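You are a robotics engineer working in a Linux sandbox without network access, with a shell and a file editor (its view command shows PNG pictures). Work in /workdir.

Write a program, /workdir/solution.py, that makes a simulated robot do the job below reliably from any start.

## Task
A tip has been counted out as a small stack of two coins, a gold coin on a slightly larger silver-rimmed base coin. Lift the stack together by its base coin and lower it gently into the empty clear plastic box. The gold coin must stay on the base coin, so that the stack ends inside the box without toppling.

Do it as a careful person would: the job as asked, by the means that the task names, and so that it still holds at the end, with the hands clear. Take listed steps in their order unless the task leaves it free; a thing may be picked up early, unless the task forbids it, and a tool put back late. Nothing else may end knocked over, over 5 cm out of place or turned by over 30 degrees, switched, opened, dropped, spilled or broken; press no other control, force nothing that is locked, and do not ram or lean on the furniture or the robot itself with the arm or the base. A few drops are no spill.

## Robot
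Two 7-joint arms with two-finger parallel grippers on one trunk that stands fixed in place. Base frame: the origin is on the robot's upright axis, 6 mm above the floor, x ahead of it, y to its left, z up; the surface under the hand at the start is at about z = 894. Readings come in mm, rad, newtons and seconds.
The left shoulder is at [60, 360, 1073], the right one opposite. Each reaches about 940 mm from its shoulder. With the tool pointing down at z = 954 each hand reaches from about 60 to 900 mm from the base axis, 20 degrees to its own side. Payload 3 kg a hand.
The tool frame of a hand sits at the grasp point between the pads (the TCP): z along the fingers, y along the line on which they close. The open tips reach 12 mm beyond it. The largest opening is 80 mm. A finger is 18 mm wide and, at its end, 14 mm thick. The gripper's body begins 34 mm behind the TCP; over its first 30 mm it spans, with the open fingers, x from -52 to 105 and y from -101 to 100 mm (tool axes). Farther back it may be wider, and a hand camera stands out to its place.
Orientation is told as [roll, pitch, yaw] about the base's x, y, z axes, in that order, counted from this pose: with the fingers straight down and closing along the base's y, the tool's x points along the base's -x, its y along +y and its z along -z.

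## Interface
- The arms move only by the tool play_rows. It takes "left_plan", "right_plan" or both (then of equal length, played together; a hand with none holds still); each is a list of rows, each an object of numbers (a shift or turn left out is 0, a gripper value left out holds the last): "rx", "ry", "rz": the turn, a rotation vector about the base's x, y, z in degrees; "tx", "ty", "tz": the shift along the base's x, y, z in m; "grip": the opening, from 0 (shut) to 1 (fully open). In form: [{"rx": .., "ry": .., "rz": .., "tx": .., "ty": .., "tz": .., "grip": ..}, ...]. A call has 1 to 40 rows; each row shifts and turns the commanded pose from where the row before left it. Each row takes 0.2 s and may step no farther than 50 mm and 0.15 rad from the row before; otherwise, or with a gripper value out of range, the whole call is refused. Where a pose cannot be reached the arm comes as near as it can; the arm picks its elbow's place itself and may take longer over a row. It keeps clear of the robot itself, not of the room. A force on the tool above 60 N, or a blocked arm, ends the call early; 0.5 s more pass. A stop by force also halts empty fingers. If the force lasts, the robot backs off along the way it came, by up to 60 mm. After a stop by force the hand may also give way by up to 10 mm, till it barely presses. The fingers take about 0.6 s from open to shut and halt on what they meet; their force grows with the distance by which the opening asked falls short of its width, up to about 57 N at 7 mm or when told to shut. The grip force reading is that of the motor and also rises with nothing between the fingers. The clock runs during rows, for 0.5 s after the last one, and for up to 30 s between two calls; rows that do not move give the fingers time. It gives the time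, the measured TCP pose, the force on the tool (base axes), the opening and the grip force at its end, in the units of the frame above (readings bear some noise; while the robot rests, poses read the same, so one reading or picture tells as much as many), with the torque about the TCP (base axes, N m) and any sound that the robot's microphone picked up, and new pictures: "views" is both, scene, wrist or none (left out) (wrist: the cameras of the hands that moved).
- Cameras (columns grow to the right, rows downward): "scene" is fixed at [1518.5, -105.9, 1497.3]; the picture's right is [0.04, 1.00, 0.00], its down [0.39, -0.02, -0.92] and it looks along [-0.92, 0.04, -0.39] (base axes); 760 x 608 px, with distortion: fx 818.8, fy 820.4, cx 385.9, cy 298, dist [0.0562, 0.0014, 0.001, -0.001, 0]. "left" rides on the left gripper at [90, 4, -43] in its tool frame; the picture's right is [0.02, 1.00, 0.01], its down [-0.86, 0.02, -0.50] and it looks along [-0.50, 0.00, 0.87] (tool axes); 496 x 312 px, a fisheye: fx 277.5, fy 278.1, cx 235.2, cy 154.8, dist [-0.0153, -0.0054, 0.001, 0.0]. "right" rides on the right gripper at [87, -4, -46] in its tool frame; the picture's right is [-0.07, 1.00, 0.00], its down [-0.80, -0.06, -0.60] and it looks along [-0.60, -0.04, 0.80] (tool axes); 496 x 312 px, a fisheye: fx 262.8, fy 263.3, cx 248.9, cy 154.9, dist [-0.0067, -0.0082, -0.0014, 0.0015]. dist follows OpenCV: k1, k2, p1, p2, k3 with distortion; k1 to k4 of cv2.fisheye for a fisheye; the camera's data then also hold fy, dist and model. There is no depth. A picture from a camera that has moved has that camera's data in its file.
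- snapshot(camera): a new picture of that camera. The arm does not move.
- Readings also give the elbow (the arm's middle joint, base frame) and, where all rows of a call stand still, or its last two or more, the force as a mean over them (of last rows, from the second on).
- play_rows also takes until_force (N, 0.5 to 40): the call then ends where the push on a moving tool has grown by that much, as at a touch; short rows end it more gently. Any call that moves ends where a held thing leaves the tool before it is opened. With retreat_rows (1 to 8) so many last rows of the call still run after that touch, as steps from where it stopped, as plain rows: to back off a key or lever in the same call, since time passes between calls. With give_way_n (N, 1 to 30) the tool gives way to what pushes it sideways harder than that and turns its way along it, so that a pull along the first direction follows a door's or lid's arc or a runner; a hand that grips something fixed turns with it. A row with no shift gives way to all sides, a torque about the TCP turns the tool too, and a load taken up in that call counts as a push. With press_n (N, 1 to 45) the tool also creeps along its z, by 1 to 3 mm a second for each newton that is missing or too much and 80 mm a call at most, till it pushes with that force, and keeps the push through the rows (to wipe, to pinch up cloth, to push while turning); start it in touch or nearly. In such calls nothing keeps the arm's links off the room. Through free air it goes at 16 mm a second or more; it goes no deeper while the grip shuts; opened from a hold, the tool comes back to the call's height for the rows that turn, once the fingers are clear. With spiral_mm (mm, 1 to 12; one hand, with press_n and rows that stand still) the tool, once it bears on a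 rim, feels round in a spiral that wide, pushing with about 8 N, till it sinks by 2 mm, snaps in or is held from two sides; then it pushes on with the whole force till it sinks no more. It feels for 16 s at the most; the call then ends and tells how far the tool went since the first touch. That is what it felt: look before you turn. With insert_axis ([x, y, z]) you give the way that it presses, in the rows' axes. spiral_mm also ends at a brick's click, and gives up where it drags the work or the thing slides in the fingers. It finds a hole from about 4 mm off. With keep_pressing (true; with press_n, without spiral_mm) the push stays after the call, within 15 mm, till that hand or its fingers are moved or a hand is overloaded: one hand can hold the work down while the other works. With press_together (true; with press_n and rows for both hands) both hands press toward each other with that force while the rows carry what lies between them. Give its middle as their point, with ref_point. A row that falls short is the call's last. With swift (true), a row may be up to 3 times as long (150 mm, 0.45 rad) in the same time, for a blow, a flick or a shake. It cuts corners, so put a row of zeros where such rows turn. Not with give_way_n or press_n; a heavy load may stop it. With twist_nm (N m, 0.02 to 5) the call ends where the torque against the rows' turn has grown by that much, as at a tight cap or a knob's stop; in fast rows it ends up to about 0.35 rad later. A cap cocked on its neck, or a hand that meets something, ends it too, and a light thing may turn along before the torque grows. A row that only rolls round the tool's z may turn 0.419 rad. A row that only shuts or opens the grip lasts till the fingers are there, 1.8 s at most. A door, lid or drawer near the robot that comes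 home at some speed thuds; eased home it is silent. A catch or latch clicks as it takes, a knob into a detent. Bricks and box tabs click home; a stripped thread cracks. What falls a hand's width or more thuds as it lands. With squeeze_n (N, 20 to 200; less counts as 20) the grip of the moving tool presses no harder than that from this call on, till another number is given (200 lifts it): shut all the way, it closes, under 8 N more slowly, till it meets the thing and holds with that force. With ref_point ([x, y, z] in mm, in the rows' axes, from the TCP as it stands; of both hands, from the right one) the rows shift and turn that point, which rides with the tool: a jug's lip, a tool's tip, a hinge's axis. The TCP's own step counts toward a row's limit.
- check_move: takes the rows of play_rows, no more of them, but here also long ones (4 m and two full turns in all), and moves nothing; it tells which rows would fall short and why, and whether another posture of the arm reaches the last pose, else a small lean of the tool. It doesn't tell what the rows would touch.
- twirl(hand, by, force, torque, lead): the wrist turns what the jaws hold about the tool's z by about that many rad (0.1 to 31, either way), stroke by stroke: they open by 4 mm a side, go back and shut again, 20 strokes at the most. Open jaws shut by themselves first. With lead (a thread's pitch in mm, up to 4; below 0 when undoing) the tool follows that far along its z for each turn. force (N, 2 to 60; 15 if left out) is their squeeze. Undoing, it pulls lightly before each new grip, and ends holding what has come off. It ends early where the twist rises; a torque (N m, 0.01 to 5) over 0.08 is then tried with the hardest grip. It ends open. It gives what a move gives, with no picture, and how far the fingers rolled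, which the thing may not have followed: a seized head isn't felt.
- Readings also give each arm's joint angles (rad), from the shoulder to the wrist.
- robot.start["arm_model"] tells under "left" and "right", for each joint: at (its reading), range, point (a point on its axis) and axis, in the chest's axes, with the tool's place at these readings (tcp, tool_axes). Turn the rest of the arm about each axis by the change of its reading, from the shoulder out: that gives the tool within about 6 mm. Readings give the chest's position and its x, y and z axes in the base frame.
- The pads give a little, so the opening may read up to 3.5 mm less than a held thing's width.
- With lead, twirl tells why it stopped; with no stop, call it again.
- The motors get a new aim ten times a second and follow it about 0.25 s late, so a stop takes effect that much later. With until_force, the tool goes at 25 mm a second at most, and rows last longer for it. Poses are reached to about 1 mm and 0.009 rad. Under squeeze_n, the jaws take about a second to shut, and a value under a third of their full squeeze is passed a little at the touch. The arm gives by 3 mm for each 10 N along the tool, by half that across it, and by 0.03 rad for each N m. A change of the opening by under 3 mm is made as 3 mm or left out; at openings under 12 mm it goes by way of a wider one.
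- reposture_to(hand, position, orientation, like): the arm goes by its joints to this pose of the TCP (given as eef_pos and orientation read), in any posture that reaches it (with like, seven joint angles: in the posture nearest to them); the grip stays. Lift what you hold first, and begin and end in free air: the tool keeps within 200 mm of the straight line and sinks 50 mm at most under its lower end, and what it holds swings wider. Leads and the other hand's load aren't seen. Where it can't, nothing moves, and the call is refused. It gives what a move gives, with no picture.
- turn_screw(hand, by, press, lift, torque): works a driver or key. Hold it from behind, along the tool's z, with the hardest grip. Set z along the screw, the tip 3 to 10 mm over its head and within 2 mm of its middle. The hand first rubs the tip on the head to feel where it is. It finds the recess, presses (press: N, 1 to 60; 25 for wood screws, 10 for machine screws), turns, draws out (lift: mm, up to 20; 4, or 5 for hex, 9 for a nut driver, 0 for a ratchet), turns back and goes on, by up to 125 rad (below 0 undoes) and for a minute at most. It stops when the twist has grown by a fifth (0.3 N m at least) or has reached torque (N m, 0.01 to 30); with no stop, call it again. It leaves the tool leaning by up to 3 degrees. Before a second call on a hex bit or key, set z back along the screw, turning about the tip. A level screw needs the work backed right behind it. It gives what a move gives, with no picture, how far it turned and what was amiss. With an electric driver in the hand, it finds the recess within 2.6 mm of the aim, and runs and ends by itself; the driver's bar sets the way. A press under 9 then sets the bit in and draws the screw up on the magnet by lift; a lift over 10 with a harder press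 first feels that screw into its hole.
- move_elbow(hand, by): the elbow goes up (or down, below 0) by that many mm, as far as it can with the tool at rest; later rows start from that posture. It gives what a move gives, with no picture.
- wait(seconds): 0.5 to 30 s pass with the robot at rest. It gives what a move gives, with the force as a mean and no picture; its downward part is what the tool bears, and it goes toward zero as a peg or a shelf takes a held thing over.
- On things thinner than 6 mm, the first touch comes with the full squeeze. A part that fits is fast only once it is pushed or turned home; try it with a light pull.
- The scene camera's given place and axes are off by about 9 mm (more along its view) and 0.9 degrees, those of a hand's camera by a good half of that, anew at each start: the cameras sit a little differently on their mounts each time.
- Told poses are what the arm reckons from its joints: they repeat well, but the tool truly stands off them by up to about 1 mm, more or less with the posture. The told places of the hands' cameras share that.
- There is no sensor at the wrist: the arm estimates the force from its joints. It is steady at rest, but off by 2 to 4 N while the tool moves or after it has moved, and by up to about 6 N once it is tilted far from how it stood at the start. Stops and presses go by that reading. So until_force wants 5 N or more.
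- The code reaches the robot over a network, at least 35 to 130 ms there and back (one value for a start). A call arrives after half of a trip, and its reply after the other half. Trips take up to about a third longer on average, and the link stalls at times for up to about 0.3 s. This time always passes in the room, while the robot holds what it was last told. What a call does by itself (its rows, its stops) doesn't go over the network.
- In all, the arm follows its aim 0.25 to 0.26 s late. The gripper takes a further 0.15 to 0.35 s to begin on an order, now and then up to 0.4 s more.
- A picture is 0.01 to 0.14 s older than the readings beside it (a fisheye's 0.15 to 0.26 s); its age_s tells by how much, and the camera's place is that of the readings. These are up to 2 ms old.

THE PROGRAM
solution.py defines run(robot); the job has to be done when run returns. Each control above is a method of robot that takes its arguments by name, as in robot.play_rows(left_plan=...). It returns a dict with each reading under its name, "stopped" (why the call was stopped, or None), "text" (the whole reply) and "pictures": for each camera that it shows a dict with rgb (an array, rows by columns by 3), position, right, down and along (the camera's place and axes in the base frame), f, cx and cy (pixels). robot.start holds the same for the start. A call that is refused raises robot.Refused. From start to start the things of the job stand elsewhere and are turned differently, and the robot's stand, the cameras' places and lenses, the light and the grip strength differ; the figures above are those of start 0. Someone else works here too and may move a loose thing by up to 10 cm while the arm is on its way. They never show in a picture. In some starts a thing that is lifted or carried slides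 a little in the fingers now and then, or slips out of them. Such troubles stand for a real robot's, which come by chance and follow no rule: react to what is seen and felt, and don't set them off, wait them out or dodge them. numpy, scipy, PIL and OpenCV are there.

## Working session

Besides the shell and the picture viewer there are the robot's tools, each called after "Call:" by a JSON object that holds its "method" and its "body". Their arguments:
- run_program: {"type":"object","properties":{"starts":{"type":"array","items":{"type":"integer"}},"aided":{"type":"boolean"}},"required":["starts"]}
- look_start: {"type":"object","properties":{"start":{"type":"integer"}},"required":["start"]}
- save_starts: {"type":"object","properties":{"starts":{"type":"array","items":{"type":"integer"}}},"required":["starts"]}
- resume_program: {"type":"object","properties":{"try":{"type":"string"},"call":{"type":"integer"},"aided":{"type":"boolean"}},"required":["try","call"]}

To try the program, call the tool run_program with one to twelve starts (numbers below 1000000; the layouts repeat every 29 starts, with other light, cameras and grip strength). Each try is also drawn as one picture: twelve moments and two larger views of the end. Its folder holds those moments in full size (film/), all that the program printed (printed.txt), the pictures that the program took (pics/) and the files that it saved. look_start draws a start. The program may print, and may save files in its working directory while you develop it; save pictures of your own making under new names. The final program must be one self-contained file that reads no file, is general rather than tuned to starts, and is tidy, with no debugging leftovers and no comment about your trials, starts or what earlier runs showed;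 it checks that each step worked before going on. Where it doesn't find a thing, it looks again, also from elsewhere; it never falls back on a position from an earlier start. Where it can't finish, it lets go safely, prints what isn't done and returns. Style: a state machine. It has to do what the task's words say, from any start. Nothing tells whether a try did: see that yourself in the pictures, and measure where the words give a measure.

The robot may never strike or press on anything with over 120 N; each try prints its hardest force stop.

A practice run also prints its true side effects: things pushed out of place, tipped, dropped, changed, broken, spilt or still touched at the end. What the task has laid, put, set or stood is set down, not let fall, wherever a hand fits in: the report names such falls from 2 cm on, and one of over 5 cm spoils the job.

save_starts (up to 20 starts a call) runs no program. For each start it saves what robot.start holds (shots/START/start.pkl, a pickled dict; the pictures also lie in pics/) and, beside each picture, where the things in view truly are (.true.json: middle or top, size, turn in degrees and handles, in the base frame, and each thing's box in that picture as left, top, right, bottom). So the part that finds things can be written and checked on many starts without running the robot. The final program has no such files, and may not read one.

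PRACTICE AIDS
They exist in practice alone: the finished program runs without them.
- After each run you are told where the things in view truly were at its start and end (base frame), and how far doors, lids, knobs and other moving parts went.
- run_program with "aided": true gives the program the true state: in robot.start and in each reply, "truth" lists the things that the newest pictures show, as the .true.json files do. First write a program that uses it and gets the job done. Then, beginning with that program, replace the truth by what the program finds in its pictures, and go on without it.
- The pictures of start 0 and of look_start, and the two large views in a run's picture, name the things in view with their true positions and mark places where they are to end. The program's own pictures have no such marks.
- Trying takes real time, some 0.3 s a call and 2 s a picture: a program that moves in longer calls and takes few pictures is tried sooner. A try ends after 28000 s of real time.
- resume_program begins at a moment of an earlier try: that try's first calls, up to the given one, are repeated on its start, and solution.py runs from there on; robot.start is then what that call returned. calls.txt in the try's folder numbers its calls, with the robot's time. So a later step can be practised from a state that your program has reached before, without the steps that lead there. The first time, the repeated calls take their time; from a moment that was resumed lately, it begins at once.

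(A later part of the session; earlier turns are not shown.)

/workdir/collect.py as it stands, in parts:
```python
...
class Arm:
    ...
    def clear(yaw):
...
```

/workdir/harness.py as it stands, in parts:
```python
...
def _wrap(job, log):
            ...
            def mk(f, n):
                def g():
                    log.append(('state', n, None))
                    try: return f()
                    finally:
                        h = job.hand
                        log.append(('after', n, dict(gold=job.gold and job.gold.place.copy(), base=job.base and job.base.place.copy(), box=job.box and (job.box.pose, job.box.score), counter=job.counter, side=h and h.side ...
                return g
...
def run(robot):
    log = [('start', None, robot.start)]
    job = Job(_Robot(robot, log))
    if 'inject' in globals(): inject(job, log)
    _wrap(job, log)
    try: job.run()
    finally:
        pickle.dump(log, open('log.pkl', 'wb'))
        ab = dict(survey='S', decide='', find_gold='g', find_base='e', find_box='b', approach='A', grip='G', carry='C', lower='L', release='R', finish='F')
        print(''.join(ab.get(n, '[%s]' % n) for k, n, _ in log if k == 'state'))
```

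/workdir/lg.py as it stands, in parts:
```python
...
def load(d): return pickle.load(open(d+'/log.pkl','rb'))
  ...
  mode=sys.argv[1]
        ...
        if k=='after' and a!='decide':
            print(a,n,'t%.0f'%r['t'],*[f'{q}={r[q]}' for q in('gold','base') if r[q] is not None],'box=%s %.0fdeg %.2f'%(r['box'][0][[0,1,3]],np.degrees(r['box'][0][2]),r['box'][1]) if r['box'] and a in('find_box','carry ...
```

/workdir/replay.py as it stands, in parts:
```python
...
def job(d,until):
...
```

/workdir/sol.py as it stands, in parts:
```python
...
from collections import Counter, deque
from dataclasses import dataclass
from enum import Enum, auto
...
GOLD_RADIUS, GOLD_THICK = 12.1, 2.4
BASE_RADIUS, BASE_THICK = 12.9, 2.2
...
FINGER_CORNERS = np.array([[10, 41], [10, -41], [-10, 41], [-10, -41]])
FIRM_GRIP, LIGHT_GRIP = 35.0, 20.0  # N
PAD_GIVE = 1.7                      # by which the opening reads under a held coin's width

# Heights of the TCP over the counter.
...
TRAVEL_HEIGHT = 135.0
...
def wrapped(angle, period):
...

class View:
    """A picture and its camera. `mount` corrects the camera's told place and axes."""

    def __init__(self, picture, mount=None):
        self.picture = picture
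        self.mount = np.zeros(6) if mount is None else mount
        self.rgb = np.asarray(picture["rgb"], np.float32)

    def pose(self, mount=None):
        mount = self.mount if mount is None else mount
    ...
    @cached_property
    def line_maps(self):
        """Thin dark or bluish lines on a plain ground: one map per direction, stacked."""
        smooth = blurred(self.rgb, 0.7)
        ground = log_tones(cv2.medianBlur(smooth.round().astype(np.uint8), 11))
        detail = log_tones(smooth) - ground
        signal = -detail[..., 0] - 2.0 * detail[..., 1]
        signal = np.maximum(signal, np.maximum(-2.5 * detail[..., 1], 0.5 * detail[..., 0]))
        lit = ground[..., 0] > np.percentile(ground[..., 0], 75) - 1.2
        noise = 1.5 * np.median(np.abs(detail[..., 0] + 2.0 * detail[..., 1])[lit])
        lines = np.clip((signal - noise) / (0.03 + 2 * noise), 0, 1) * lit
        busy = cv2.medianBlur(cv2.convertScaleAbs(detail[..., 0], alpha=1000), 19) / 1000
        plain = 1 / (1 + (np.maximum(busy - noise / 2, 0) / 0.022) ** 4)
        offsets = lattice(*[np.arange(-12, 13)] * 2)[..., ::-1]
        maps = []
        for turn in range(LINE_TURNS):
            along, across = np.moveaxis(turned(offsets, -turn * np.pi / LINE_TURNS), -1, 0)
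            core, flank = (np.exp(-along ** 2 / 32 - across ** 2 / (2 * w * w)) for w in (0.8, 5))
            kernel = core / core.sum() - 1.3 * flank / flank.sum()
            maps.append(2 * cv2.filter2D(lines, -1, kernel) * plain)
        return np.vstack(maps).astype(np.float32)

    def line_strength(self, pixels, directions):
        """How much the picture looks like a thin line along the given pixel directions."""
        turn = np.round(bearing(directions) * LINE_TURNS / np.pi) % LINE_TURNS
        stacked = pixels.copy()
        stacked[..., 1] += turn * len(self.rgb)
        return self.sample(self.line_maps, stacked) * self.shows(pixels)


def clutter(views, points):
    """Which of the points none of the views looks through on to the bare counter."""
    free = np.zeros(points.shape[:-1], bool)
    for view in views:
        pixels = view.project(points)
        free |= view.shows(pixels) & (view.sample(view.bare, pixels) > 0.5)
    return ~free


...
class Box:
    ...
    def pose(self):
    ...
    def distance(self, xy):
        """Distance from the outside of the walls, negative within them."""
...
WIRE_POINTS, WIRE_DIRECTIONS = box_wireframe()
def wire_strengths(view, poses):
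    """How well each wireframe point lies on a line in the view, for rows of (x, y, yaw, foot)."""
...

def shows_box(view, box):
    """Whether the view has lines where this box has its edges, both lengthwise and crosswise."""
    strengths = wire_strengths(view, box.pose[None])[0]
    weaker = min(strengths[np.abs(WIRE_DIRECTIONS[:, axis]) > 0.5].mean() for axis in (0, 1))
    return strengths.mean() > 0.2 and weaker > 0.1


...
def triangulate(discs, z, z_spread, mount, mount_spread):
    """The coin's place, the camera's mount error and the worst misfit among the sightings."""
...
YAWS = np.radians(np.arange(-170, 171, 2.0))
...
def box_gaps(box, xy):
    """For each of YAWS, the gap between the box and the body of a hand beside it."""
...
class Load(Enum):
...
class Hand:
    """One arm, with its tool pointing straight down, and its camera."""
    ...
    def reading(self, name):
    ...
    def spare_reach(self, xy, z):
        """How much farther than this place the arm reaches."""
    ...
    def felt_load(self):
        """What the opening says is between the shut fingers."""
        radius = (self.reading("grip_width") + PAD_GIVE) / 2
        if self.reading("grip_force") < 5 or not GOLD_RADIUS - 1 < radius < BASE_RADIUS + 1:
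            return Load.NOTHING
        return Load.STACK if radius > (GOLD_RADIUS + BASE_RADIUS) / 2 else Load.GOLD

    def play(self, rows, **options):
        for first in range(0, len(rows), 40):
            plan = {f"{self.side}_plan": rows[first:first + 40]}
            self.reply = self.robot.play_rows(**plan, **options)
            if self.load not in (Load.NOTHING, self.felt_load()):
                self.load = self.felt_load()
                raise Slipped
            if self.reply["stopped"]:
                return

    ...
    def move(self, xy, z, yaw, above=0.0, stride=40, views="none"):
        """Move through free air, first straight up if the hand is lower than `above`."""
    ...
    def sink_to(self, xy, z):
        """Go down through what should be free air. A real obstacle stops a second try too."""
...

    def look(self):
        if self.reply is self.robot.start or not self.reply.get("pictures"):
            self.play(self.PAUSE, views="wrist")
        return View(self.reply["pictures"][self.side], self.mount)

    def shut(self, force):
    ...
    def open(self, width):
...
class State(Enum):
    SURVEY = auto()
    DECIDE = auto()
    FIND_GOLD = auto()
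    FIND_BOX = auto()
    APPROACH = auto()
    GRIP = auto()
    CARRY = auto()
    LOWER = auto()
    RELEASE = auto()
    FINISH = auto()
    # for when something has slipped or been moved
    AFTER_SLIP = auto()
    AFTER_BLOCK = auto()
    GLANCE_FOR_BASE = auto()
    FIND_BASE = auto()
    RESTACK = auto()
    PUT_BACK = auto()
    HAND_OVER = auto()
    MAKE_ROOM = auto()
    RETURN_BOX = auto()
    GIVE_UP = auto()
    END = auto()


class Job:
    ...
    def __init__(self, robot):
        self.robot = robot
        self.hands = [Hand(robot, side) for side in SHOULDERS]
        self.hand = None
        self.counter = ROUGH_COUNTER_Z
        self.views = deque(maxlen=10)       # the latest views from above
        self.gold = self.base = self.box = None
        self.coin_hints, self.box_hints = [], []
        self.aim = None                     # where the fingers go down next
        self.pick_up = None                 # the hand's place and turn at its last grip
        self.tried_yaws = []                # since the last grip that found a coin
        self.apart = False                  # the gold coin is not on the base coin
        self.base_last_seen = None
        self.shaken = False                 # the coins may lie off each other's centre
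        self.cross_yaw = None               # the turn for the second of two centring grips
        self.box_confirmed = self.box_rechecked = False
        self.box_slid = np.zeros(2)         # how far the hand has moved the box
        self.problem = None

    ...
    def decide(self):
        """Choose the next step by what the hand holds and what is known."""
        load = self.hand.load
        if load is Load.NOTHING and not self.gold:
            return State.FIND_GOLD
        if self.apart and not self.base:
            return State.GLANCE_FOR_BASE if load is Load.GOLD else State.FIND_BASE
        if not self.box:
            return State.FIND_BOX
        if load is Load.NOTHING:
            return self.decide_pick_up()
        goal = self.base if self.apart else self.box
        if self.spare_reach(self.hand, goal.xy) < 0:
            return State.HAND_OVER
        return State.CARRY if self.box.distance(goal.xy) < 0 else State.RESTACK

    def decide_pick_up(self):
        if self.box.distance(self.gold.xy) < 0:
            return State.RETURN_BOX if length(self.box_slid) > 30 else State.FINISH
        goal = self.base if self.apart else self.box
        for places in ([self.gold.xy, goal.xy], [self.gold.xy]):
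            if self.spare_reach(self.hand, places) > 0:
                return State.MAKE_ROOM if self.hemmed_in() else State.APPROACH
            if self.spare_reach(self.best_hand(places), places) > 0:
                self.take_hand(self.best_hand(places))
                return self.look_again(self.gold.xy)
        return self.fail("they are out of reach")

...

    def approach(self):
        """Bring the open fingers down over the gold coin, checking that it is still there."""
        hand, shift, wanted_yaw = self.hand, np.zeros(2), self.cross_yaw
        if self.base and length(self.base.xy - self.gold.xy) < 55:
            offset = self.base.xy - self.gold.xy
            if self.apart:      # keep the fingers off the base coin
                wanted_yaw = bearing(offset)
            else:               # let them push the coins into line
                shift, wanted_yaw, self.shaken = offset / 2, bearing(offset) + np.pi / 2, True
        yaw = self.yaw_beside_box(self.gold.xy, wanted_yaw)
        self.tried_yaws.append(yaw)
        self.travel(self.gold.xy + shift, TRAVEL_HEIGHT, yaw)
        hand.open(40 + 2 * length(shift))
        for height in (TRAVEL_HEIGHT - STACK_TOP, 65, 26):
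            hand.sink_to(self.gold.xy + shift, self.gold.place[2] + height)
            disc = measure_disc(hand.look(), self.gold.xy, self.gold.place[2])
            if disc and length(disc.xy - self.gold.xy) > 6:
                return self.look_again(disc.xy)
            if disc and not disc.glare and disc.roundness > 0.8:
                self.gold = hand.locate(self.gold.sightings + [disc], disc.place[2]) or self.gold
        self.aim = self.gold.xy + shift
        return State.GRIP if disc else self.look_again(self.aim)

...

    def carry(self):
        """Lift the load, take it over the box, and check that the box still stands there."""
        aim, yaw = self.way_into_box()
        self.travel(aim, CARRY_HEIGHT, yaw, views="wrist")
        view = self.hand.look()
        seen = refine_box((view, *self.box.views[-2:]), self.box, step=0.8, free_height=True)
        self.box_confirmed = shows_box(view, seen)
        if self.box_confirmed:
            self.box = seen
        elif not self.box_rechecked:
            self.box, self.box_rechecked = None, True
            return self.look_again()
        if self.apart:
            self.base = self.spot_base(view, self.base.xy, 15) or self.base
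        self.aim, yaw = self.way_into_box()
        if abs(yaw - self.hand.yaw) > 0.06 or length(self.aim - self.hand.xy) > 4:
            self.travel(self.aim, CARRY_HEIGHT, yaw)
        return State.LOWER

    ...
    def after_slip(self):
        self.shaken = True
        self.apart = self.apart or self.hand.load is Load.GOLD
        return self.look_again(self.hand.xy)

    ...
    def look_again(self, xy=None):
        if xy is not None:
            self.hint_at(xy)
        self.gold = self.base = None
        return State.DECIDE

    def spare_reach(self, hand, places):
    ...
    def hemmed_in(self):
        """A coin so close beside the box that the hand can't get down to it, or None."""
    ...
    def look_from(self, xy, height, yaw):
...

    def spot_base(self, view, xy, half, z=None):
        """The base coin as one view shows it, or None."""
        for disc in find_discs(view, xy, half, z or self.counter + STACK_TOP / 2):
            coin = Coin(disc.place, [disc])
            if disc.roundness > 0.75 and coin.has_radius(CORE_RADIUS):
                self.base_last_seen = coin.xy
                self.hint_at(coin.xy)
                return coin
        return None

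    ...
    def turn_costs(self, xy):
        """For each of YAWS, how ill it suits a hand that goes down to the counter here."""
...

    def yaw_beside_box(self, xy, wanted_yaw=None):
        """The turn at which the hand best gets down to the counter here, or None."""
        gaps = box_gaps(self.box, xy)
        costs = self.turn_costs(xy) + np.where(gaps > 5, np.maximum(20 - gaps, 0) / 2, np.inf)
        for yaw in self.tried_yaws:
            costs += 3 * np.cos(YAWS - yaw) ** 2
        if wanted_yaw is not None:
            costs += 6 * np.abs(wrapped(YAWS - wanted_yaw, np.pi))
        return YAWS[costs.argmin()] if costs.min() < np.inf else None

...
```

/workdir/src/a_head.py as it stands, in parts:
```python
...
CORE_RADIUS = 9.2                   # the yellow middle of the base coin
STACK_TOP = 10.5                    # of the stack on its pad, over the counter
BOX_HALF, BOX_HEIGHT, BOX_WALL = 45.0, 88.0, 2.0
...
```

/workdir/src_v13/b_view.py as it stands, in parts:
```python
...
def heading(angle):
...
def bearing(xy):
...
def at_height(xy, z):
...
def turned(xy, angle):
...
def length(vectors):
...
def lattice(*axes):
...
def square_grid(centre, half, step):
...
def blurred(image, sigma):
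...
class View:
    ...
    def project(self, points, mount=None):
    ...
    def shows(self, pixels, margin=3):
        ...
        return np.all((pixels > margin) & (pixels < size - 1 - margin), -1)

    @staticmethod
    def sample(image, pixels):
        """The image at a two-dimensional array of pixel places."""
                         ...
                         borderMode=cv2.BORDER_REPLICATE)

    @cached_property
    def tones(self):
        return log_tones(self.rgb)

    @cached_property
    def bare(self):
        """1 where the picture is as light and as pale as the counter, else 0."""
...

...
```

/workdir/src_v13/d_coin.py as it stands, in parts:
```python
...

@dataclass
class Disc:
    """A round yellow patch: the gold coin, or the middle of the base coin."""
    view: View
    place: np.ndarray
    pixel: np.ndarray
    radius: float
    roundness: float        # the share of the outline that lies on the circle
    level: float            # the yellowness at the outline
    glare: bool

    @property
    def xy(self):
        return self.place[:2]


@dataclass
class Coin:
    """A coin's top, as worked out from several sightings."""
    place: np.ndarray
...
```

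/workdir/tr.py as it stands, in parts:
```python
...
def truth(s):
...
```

```bash
cd /workdir && cp -r src src_v14 && cat > src/d_pad.py <<'E'


# ------------------------------------------------- finding a corner of the pad

@dataclass
class Corner:
    xy: np.ndarray
    inward: float           # the bearing of the line that halves it

    def inside(self, distance):
        return self.xy + distance * heading(self.inward)


def find_corners(views, xy, z):
    """The corners of the white pad under this place, roughly; none if no pad shows there."""
    step = 2.0
    grid = square_grid(xy, 190, step)
    rise = np.zeros(grid.shape)
    for view in views:
        pixels = view.project(at_height(grid, z))
        slope = np.stack(np.gradient(view.sample(view.whiteness, pixels)), -1)
        rise += slope * (view.shows(pixels) / (length(slope) + 0.03))[..., None]
    rise = blurred(rise / len(views), 1.0)
    inflow = -np.gradient(rise[..., 0], axis=0) - np.gradient(rise[..., 1], axis=1)
    fits = []
    for yaw in np.radians(np.arange(0, 180, 1.5)):
        sheet = np.all(np.abs(turned(square_grid((0, 0), 92, step), -yaw)) < PAD_HALF, -1)
        score = cv2.filter2D(inflow, -1, sheet * step / (4 * PAD_HALF.sum()))
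        score *= np.all(np.abs(turned(grid - xy, -yaw)) < PAD_HALF, -1)
        fits.append((score.max(), yaw, grid[np.unravel_index(score.argmax(), score.shape)]))
    score, yaw, centre = max(fits, key=lambda fit: fit[0])
    signs = lattice((-1, 1), (-1, 1)).reshape(4, 2) if score > 0.15 else []
    DEBUG.append((score, np.degrees(yaw), centre))
    return [Corner(centre + turned(sign * PAD_HALF, yaw), yaw + bearing(-sign)) for sign in signs]


def measure_corner(view, corner, z):
    """Where this view shows the two edges of that corner to meet, or None."""
    across = np.arange(-8, 8, 0.2)
    sides = heading(corner.inward + np.array([-1, 1]) * np.pi / 4)
    xy = corner.xy
    for axes in (sides, sides[::-1]):
        pixels = view.project(at_height(corner.xy + lattice(np.arange(8, 32), across) @ axes, z))
        slope = np.median(np.gradient(view.sample(view.whiteness, pixels), across, axis=1), 0)
        slope = ndimage.gaussian_filter1d(slope, 2)
        if not view.shows(pixels).all() or slope.max() < 0.015:
            return None
        DEBUG.append(slope.max())
        xy = xy + across[slope.argmax()] * axes[1]
    return Sighting(view, at_height(xy, z), view.project(at_height(xy, z)))
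DEBUG = []
E
python - <<'E'
import re
def sub(f,a,b):
    s=open(f).read(); assert s.count(a)==1,(f,a,s.count(a)); open(f,'w').write(s.replace(a,b))
sub('src/a_head.py','STACK_TOP = 10.5 ','PAD_HALF = np.array([74.0, 52.5])\nSTACK_TOP = 10.5 ')
sub('src/b_view.py','''    @cached_property
    def bare(self):''','''    @cached_property
    def whiteness(self):
        return blurred(self.tones[..., 0] - 2 * self.tones[..., 1], 0.8)

    @cached_property
    def bare(self):''')
sub('src/d_coin.py','''@dataclass
class Disc:
    """A round yellow patch: the gold coin, or the middle of the base coin."""
    view: View
    place: np.ndarray
    pixel: np.ndarray
    radius: float
    roundness: float        # the share of the outline that lies on the circle
    level: float            # the yellowness at the outline
    glare: bool

    @property
    def xy(self):
        return self.place[:2]
''','''@dataclass
class Sighting:
    view: View
    place: np.ndarray
    pixel: np.ndarray

    @property
    def xy(self):
        return self.place[:2]


@dataclass
class Disc(Sighting):
    """A round yellow patch: the gold coin, or the middle of the base coin."""
    radius: float
    roundness: float        # the share of the outline that lies on the circle
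    level: float            # the yellowness at the outline
    glare: bool
''')
E
sh build.sh; cat > t_pad.py <<'E'
import sys,time,numpy as np,sol
from replay import job
from tr import truth
for d in sys.argv[1:]:
    try: j=job(d,'find_box')
    except Exception as e: print(d,'ERR',e); continue
    if not j.gold: continue
    s=int(d.split('start')[1]); p=truth(s%29).get('receipt pad')
    z=j.gold.place[2]-4.6; vs=[x.view for x in j.gold.sightings]
    sol.DEBUG.clear(); t=time.time()
    cs=sol.find_corners(vs,j.gold.xy,z); dt=time.time()-t
    sc,yaw,c=sol.DEBUG[0]
    out=[]
    c0=min(cs,key=lambda c:c.xy[0]-c.xy[1])
    for v in vs:
        m=sol.measure_corner(v,c0,z)
        out.append(m and (m.xy-c0.xy))
    sl=np.array(sol.DEBUG[1:])
    sol.DEBUG.clear(); sol.find_corners(vs,j.gold.xy+[-20,-90],z)
    print(d[5:],'%.2f (off %.2f) yaw %.1f/%s'%(sc,sol.DEBUG[0][0],(yaw+90)%180-90,p and p['yaw']+90),c-j.gold.xy,*out,'%.2f'%(sl.min() if len(sl) else -1),'%.1fs'%dt)
E
python t_pad.py runs/01[1234]_*
```

```text
runs/011_start0 ERR [Errno 2] No such file or directory: 'runs/011_start0/log.pkl'
runs/011_start2 ERR [Errno 2] No such file or directory: 'runs/011_start2/log.pkl'
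runs/012_start1 ERR [Errno 2] No such file or directory: 'runs/012_start1/log.pkl'
runs/012_start2 ERR [Errno 2] No such file or directory: 'runs/012_start2/log.pkl'
runs/012_start3 ERR [Errno 2] No such file or directory: 'runs/012_start3/log.pkl'
runs/012_start5 ERR [Errno 2] No such file or directory: 'runs/012_start5/log.pkl'
013_start100 0.59 (off 0.25) yaw 7.5/7.0 [0. 0.] None [0.1 0.8] [-0.1 -0.4] [0.2 1.2] 0.12 0.4s
013_start101 0.50 (off 0.30) yaw -3.0/-3.0 [0. 0.] [-0.9  1.5] [-1.5  1.9] [-2.5  1.7] [-2.1  2.9] 0.07 0.4s
013_start102 0.53 (off 0.27) yaw 4.5/5.0 [0. 0.] [-0.5  1. ] [-1.1  1.5] [-1.5  1.1] [-1.6  2.1] 0.14 0.4s
013_start103 0.61 (off 0.31) yaw 1.5/1.0 [0. 0.] [0.4 0.4] [0.2 0.4] [-0.2 -0.2] [-0.2  1. ] 0.14 0.4s
013_start104 0.63 (off 0.30) yaw 4.5/5.0 [0. 0.] [0.4 0. ] [-0.   0.4] None [0.4 0.6] 0.13 0.4s
013_start105 0.65 (off 0.34) yaw 0.0/0.0 [0. 0.] [0.4 0.6] [0.2 1.4] None [0.  1.6] 0.18 0.4s
014_start106 0.56 (off 0.36) yaw 4.5/5.0 [0. 0.] None [0.6 0. ] None [0.6 0. ] 0.10 0.4s
014_start107 0.56 (off 0.26) yaw -6.0/None [0. 0.] None [ 0.7 -1.1] None [ 1.1 -1.1] 0.15 0.4s
014_start108 0.51 (off 0.25) yaw 0.0/0.0 [0. 0.] [ 1.  -0.2] [0.8 0.4] [ 1.  -0.8] [1.2 0.8] 0.08 0.4s
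014_start109 0.51 (off 0.28) yaw -4.5/-5.0 [0. 0.] None [1.2 0.1] None [ 1.6 -0.1] 0.11 0.4s
014_start110 0.57 (off 0.34) yaw -3.0/-3.0 [0. 0.] None [-0.6  0.6] None [-1.1  1.1] 0.12 0.4s
014_start111 0.67 (off 0.31) yaw -4.5/-5.0 [0. 0.] None [-0.5  1.2] None [-0.5  1.8] 0.15 0.4s
```

```bash
cd /workdir && cat > t_over.py <<'E'
import sys,numpy as np,sol,cv2
from lg import load
def half(v,k=.5):
    p=dict(v.picture); p['rgb']=cv2.resize(v.rgb,None,fx=k,fy=k,interpolation=cv2.INTER_AREA)
    for q in('f','fy'): p[q]=p[q]*k
    for q in('cx','cy'): p[q]=(p[q]+.5)*k-.5
    return sol.View(p,v.mount)
def st(vs,pose):
    s=np.max([sol.wire_strengths(v,pose[None])[0] for v in vs],0)
    return np.array([s.mean(),min(s[np.abs(sol.WIRE_DIRECTIONS[:,a])>.5].mean() for a in(0,1))])
np.set_printoptions(precision=2)
rng=np.random.default_rng(0)
for d in sys.argv[1:]:
    cur='';box=None;n=0
    for k,a,r in load(d):
        if k=='state': cur=a
        if k=='call':
            n+=1
            if cur=='carry' and r.get('pictures'): pic=list(r['pictures'].values())[0]; pn=n
        if k=='after':
            if r['box']: box=r['box'][0]
            if a=='carry':
                v=sol.View(pic,r['mount']); h=half(v); out=[]
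                for vs in([v],[h],[v,h]):
                    wrong=np.array([st(vs,box+np.r_[rng.uniform(10,100)*sol.heading(rng.uniform(0,7)),0,0]) for _ in range(150)])
                    out+=[st(vs,box),'|',wrong.max(0),'   ']
                print(d[5:],pn,*out)
E
python t_over.py runs/01[34]_*
```

```text
013_start100 35 [-0.   -0.02] | [ 0.02 -0.01]     [0.17 0.13] | [ 0.02 -0.  ]     [0.19 0.16] | [0.1  0.04]    
013_start100 38 [0.06 0.03] | [ 0.06 -0.01]     [0.19 0.1 ] | [0.03 0.  ]     [0.23 0.17] | [0.08 0.02]    
013_start101 18 [-0.13 -0.26] | [0.05 0.  ]     [-0.05 -0.19] | [ 0.08 -0.  ]     [-0.01 -0.18] | [0.11 0.03]    
013_start101 21 [0.21 0.11] | [ 0.03 -0.  ]     [0.23 0.15] | [0.03 0.  ]     [0.29 0.19] | [0.1  0.01]    
013_start102 20 [0.29 0.11] | [ 0.06 -0.  ]     [0.3 0.1] | [0.05 0.  ]     [0.37 0.18] | [0.2  0.03]    
013_start103 18 [ 0.   -0.13] | [ 0.03 -0.  ]     [0.16 0.09] | [0.11 0.06]     [0.2  0.15] | [0.12 0.02]    
013_start103 21 [0.33 0.12] | [ 0.03 -0.  ]     [0.33 0.29] | [0.02 0.02]     [0.42 0.3 ] | [0.13 0.04]    
013_start104 18 [0.29 0.17] | [ 0.08 -0.  ]     [0.25 0.12] | [ 0.03 -0.  ]     [0.34 0.22] | [0.1  0.01]    
013_start105 18 [-0.04 -0.04] | [-0.01 -0.01]     [-0.04 -0.05] | [ 0.07 -0.  ]     [-0.   -0.01] | [0.08 0.02]    
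014_start106 19 [0.36 0.24] | [0.07 0.  ]     [0.25 0.2 ] | [0.06 0.06]     [0.41 0.32] | [0.1  0.02]    
014_start107 19 [0.4  0.43] | [0.07 0.02]     [0.34 0.31] | [0.06 0.01]     [0.46 0.48] | [0.12 0.05]    
014_start108 19 [0.3  0.25] | [0.04 0.  ]     [0.28 0.23] | [0.11 0.01]     [0.39 0.33] | [0.1  0.01]    
014_start109 19 [0.28 0.21] | [ 0.02 -0.01]     [0.29 0.19] | [ 0.09 -0.  ]     [0.37 0.28] | [0.13 0.03]    
014_start110 19 [0.19 0.14] | [0.1  0.02]     [0.24 0.11] | [0.07 0.03]     [0.29 0.2 ] | [0.1  0.03]    
014_start110 22 [ 0.01 -0.08] | [ 0.01 -0.01]     [0.12 0.08] | [0.03 0.  ]     [0.17 0.13] | [0.09 0.02]    
014_start111 19 [0.11 0.08] | [ 0.12 -0.01]     [0.19 0.08] | [0.13 0.02]     [0.29 0.21] | [0.18 0.03]    
```

```bash
cd /workdir && cat > ed.py <<'E'
def sub(f,a,b):
    f='src/'+f; s=open(f).read(); assert s.count(a)==1,(f,a,s.count(a)); open(f,'w').write(s.replace(a,b))
def between(f,a,b,new):
    f='src/'+f; s=open(f).read(); assert s.count(a)==1,(a,s.count(a)); i=s.index(a); j=s.index(b,i+1); open(f,'w').write(s[:i]+new+s[j:]); return s[i:j]
E
python - <<'E'
from ed import *
import textwrap
old=between('b_view.py','    @cached_property\n    def line_maps','    def line_strength','''    @cached_property
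    def line_maps(self):
        return thin_lines(self.rgb)

''')
fn=textwrap.dedent(old).replace('@cached_property\n','').replace('def line_maps(self)','def thin_lines(rgb)').replace('self.rgb','rgb')
sub('b_view.py','class View:',fn+'\nclass View:')
sub('b_view.py','def clutter(','''class CloseView(View):
    """A view from so near the box that some of its edges are broad lines."""

    @cached_property
    def line_maps(self):
        thin = thin_lines(self.rgb)
        broad = thin_lines(cv2.resize(self.rgb, None, fx=0.5, fy=0.5, interpolation=cv2.INTER_AREA))
        return np.maximum(thin, cv2.resize(broad, thin.shape[::-1]))


def clutter(''')
sub('c_box.py','def shows_box(view, box):','def shows_box(view, box, least=0.2):')
sub('c_box.py','strengths.mean() > 0.2 and weaker > 0.1','strengths.mean() > least and weaker > least / 2')
sub('d_pad.py','    DEBUG.append((score, np.degrees(yaw), centre))\n','')
sub('d_pad.py','        DEBUG.append(slope.max())\n','')
sub('d_pad.py','DEBUG = []\n','')
sub('d_pad.py','score > 0.15','score > 0.38')
sub('d_pad.py','slope.max() < 0.015','slope.max() < 0.025')
sub('d_pad.py','''    def inside(self''','''    @property
    def yaw(self):
        """The turn of a hand whose fingers stand on either side of it."""
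        return wrapped(self.inward, np.pi)

    def inside(self''')
sub('a_head.py','''FIRM_GRIP, LIGHT_GRIP = 35.0, 20.0  # N
PAD_GIVE = 1.7                      # by which the opening reads under a held coin's width
''','''FIRM_GRIP, LIGHT_GRIP = 55.0, 20.0  # N
GIVE, GIVE_PER_NEWTON = 1.0, 0.018  # by which the opening reads under a held coin's width

# The grip at the pad's corner: how far inside it, and how far under the pad's top.
COIN_INSET, FINGER_INSET, GRIP_DEPTH = 5.3, 0.6, 4.5
''')
between('f_hand.py','        radius = (self.reading("grip_width")','    def play(','''        force = self.reading("grip_force")
        radius = (self.reading("grip_width") + GIVE + GIVE_PER_NEWTON * force) / 2
        if force < 5 or not GOLD_RADIUS - 1 < radius < BASE_RADIUS + 1:
            return Load.NOTHING
        return Load.STACK if radius > GOLD_RADIUS + 0.23 else Load.GOLD

''')
sub('f_hand.py','''    def look(self):''','''    def look(self, kind=View):''')
sub('f_hand.py','''        return View(self.reply''','''        return kind(self.reply''')
sub('g_job.py','''    APPROACH = auto()
    GRIP = auto()
''','''    FIND_CORNER = auto()
    APPROACH = auto()
    GRIP = auto()
    TO_CORNER = auto()
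    REGRIP = auto()
''')
sub('g_job.py','self.gold = self.base = self.box = None\n        self.coin_hints','self.gold = self.base = self.box = self.corner = None\n        self.coin_hints')
sub('g_job.py','''        goal = self.base if self.apart else self.box
        if self.spare_reach(self.hand, goal.xy) < 0:
            return State.HAND_OVER
''','''        if load is Load.STACK and self.corner:
            return State.TO_CORNER
        goal = self.base if self.apart else self.box
        if self.spare_reach(self.hand, goal.xy) < 0:
            return State.HAND_OVER
''')
sub('g_job.py','''                return State.MAKE_ROOM if self.hemmed_in() else State.APPROACH
''','''                if self.hemmed_in():
                    return State.MAKE_ROOM
                return State.APPROACH if self.apart or self.shaken else State.FIND_CORNER
''')
sub('g_job.py','''    def approach(self):''','''    def find_corner(self):
        """Find a near corner of the pad that has room for the hand, if the stack lies on the pad."""
        xy, top = self.gold.xy, self.gold.place[2] - GOLD_THICK - BASE_THICK
        corners = find_corners([disc.view for disc in self.gold.sightings], xy, top)
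        options = [(self.way_costs(xy, corner).min() + self.box.distance(corner.xy) / 200, corner)
                   for corner in sorted(corners, key=lambda corner: corner.xy[0])[:2]]
        for cost, corner in sorted(options, key=lambda option: option[0]):
            if cost < np.inf and not self.corner:
                self.corner = self.examine_corner(corner, top)
        return State.APPROACH

    def approach(self):''')
sub('g_job.py','''    def carry(self):''','''    def to_corner(self):
        """Take the stack to the corner, just clear of the pad, and set it down there."""
        hand, corner, level = self.hand, self.corner, self.pick_up[1]
        ahead_of_tcp = (self.gold.xy - hand.xy) @ heading(hand.yaw)
        place = corner.inside(COIN_INSET) - ahead_of_tcp * heading(corner.yaw)
        hand.move(hand.xy, level + 2.7, hand.yaw)
        hand.move(place, level + 2.7, corner.yaw, stride=25)
        hand.move(place, level + 0.4, corner.yaw)
        hand.open(36)
        return State.REGRIP

    def regrip(self):
        """Grip the base coin anew, with the fingertips beside the corner and under its top."""
        hand, place, level = self.hand, self.corner.inside(FINGER_INSET), self.pick_up[1]
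        hand.move(place, level + 1.5, self.corner.yaw)
        self.corner = None
        with suppress(Blocked):
            hand.sink_to(place, level - GRIP_DEPTH)
        hand.shut(FIRM_GRIP)
        if hand.load is Load.STACK:
            return State.DECIDE
        hand.open(40)
        return State.AFTER_SLIP

    def carry(self):''')
sub('g_job.py','''        view = self.hand.look()
        seen =''','''        view = self.hand.look(CloseView)
        seen =''')
sub('g_job.py','shows_box(view, seen)','shows_box(view, seen, least=0.16)')
sub('g_job.py','''        self.shaken = True
        self.apart = self.apart or self.hand.load is Load.GOLD
''','''        """Take the coins to be apart until a look shows otherwise."""
        self.shaken = self.apart = True
''')
sub('g_job.py','''        self.gold = self.base = None
        return State.DECIDE''','''        self.gold = self.base = self.corner = None
        return State.DECIDE''')
sub('g_job.py','''    def spot_base(self''','''    def examine_corner(self, corner, z):
        """The corner at its exact place, if views from two sides agree on that; else None."""
        sightings = [measure_corner(self.look_from(corner.xy, TRAVEL_HEIGHT, yaw), corner, z)
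                     for yaw in (0.8, -0.8)]
        if not all(sightings):
            return None
        place, _, misfit = triangulate(sightings, z, 1.0, self.hand.mount, Hand.MOUNT_SPREAD / 100)
        return Corner(place[:2], corner.inward) if misfit < 1 and abs(place[2] - z) < 3 else None

    def spot_base(self''')
between('g_job.py','    def yaw_beside_box','        for yaw in self.tried_yaws','''    def way_costs(self, xy, corner=None):
        """Like turn_costs, but minding the box too, and the low way on to a corner if one is given."""
        costs = np.zeros(len(YAWS))
        end, end_yaw = (corner.xy, corner.yaw) if corner else (xy, YAWS)
        for share in np.linspace(0, 1, 5 if corner else 1):
            place, yaws = xy + share * (end - xy), YAWS + share * (end_yaw - YAWS)
            gaps = box_gaps(self.box, place)
            there = self.turn_costs(place) + np.where(gaps > 5, np.maximum(20 - gaps, 0) / 2, np.inf)
            costs = np.maximum(costs, there[np.abs(yaws[:, None] - YAWS).argmin(1)])
        return costs + np.abs(end_yaw - YAWS)

    def yaw_beside_box(self, xy, wanted_yaw=None):
        """The turn at which the hand best gets down to the counter here, or None."""
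        costs = self.way_costs(xy, self.corner)
''')
sub('a_head.py','from dataclasses','from contextlib import suppress\nfrom dataclasses')
E
sed -i "s/approach='A'/find_corner='c', to_corner='T', regrip='D', approach='A'/; s/counter=job.counter, /counter=job.counter, corner=job.corner and np.r_[job.corner.xy, np.degrees(job.corner.inward)], /" harness.py
sed -i "s/for q in('gold','base') if r\[q\] is not None/for q in('gold','base','corner') if r.get(q) is not None/" lg.py
sh dev.sh; python - <<'E'
import numpy as np,sol
from tr import truth
from sol import *
for s in range(29):
    K=truth(s)
    if 'receipt pad' not in K: continue
    p=K['receipt pad'];b=K['note box']
    box=Box(np.array(b['centre'][:2]),np.radians(b['yaw']),894)
    xy=np.array(p['centre'][:2]); yaw=np.radians(p['yaw']+90); o=[]
    for sign in([-1,1],[-1,-1]):
        sign=np.array(sign); c=Corner(xy+turned(sign*PAD_HALF,yaw),yaw+bearing(-sign))
        g=np.min([box_gaps(box,xy+sh*(c.xy-xy))[np.abs((YAWS+sh*(c.yaw-YAWS))[:,None]-YAWS).argmin(1)] for sh in np.linspace(0,1,5)],0)
        k=(np.minimum(g,20)/2-np.abs(YAWS-c.yaw)).argmax()
        o.append('gap %4.0f turn %4.0f'%(g[k],np.degrees(YAWS[k]-c.yaw)))
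    print(s,*o,sep=' | ')
E
```

```text
0 | gap  123 turn   -0 | gap   76 turn   -0
1 | gap   44 turn    0 | gap    0 turn    0
2 | gap   74 turn    0 | gap    0 turn    0
3 | gap   21 turn    2 | gap    0 turn    0
4 | gap   43 turn    0 | gap    0 turn   -0
6 | gap   33 turn   -1 | gap    0 turn   -1
7 | gap   23 turn    0 | gap    0 turn    0
8 | gap   31 turn   -1 | gap    0 turn   -1
10 | gap   97 turn   -1 | gap   42 turn   -1
11 | gap   71 turn   -1 | gap    3 turn   -1
12 | gap  107 turn   -1 | gap   51 turn   -1
13 | gap   57 turn    0 | gap    0 turn    0
14 | gap  139 turn   -0 | gap   87 turn   -0
15 | gap   21 turn   -6 | gap    0 turn    0
16 | gap   83 turn    0 | gap   33 turn    0
17 | gap  154 turn    0 | gap   88 turn    0
18 | gap   33 turn   -1 | gap    0 turn   -1
19 | gap  120 turn    0 | gap   61 turn    0
21 | gap   36 turn   -1 | gap    0 turn   -1
22 | gap  135 turn    0 | gap   77 turn   -0
23 | gap  106 turn   -0 | gap   46 turn   -0
24 | gap   22 turn  -30 | gap    0 turn   -0
25 | gap  160 turn   -0 | gap  102 turn    0
26 | gap   36 turn   -1 | gap    0 turn   -1
27 | gap  105 turn   -1 | gap   45 turn   -1
28 | gap   20 turn   -5 | gap    0 turn   -1
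```

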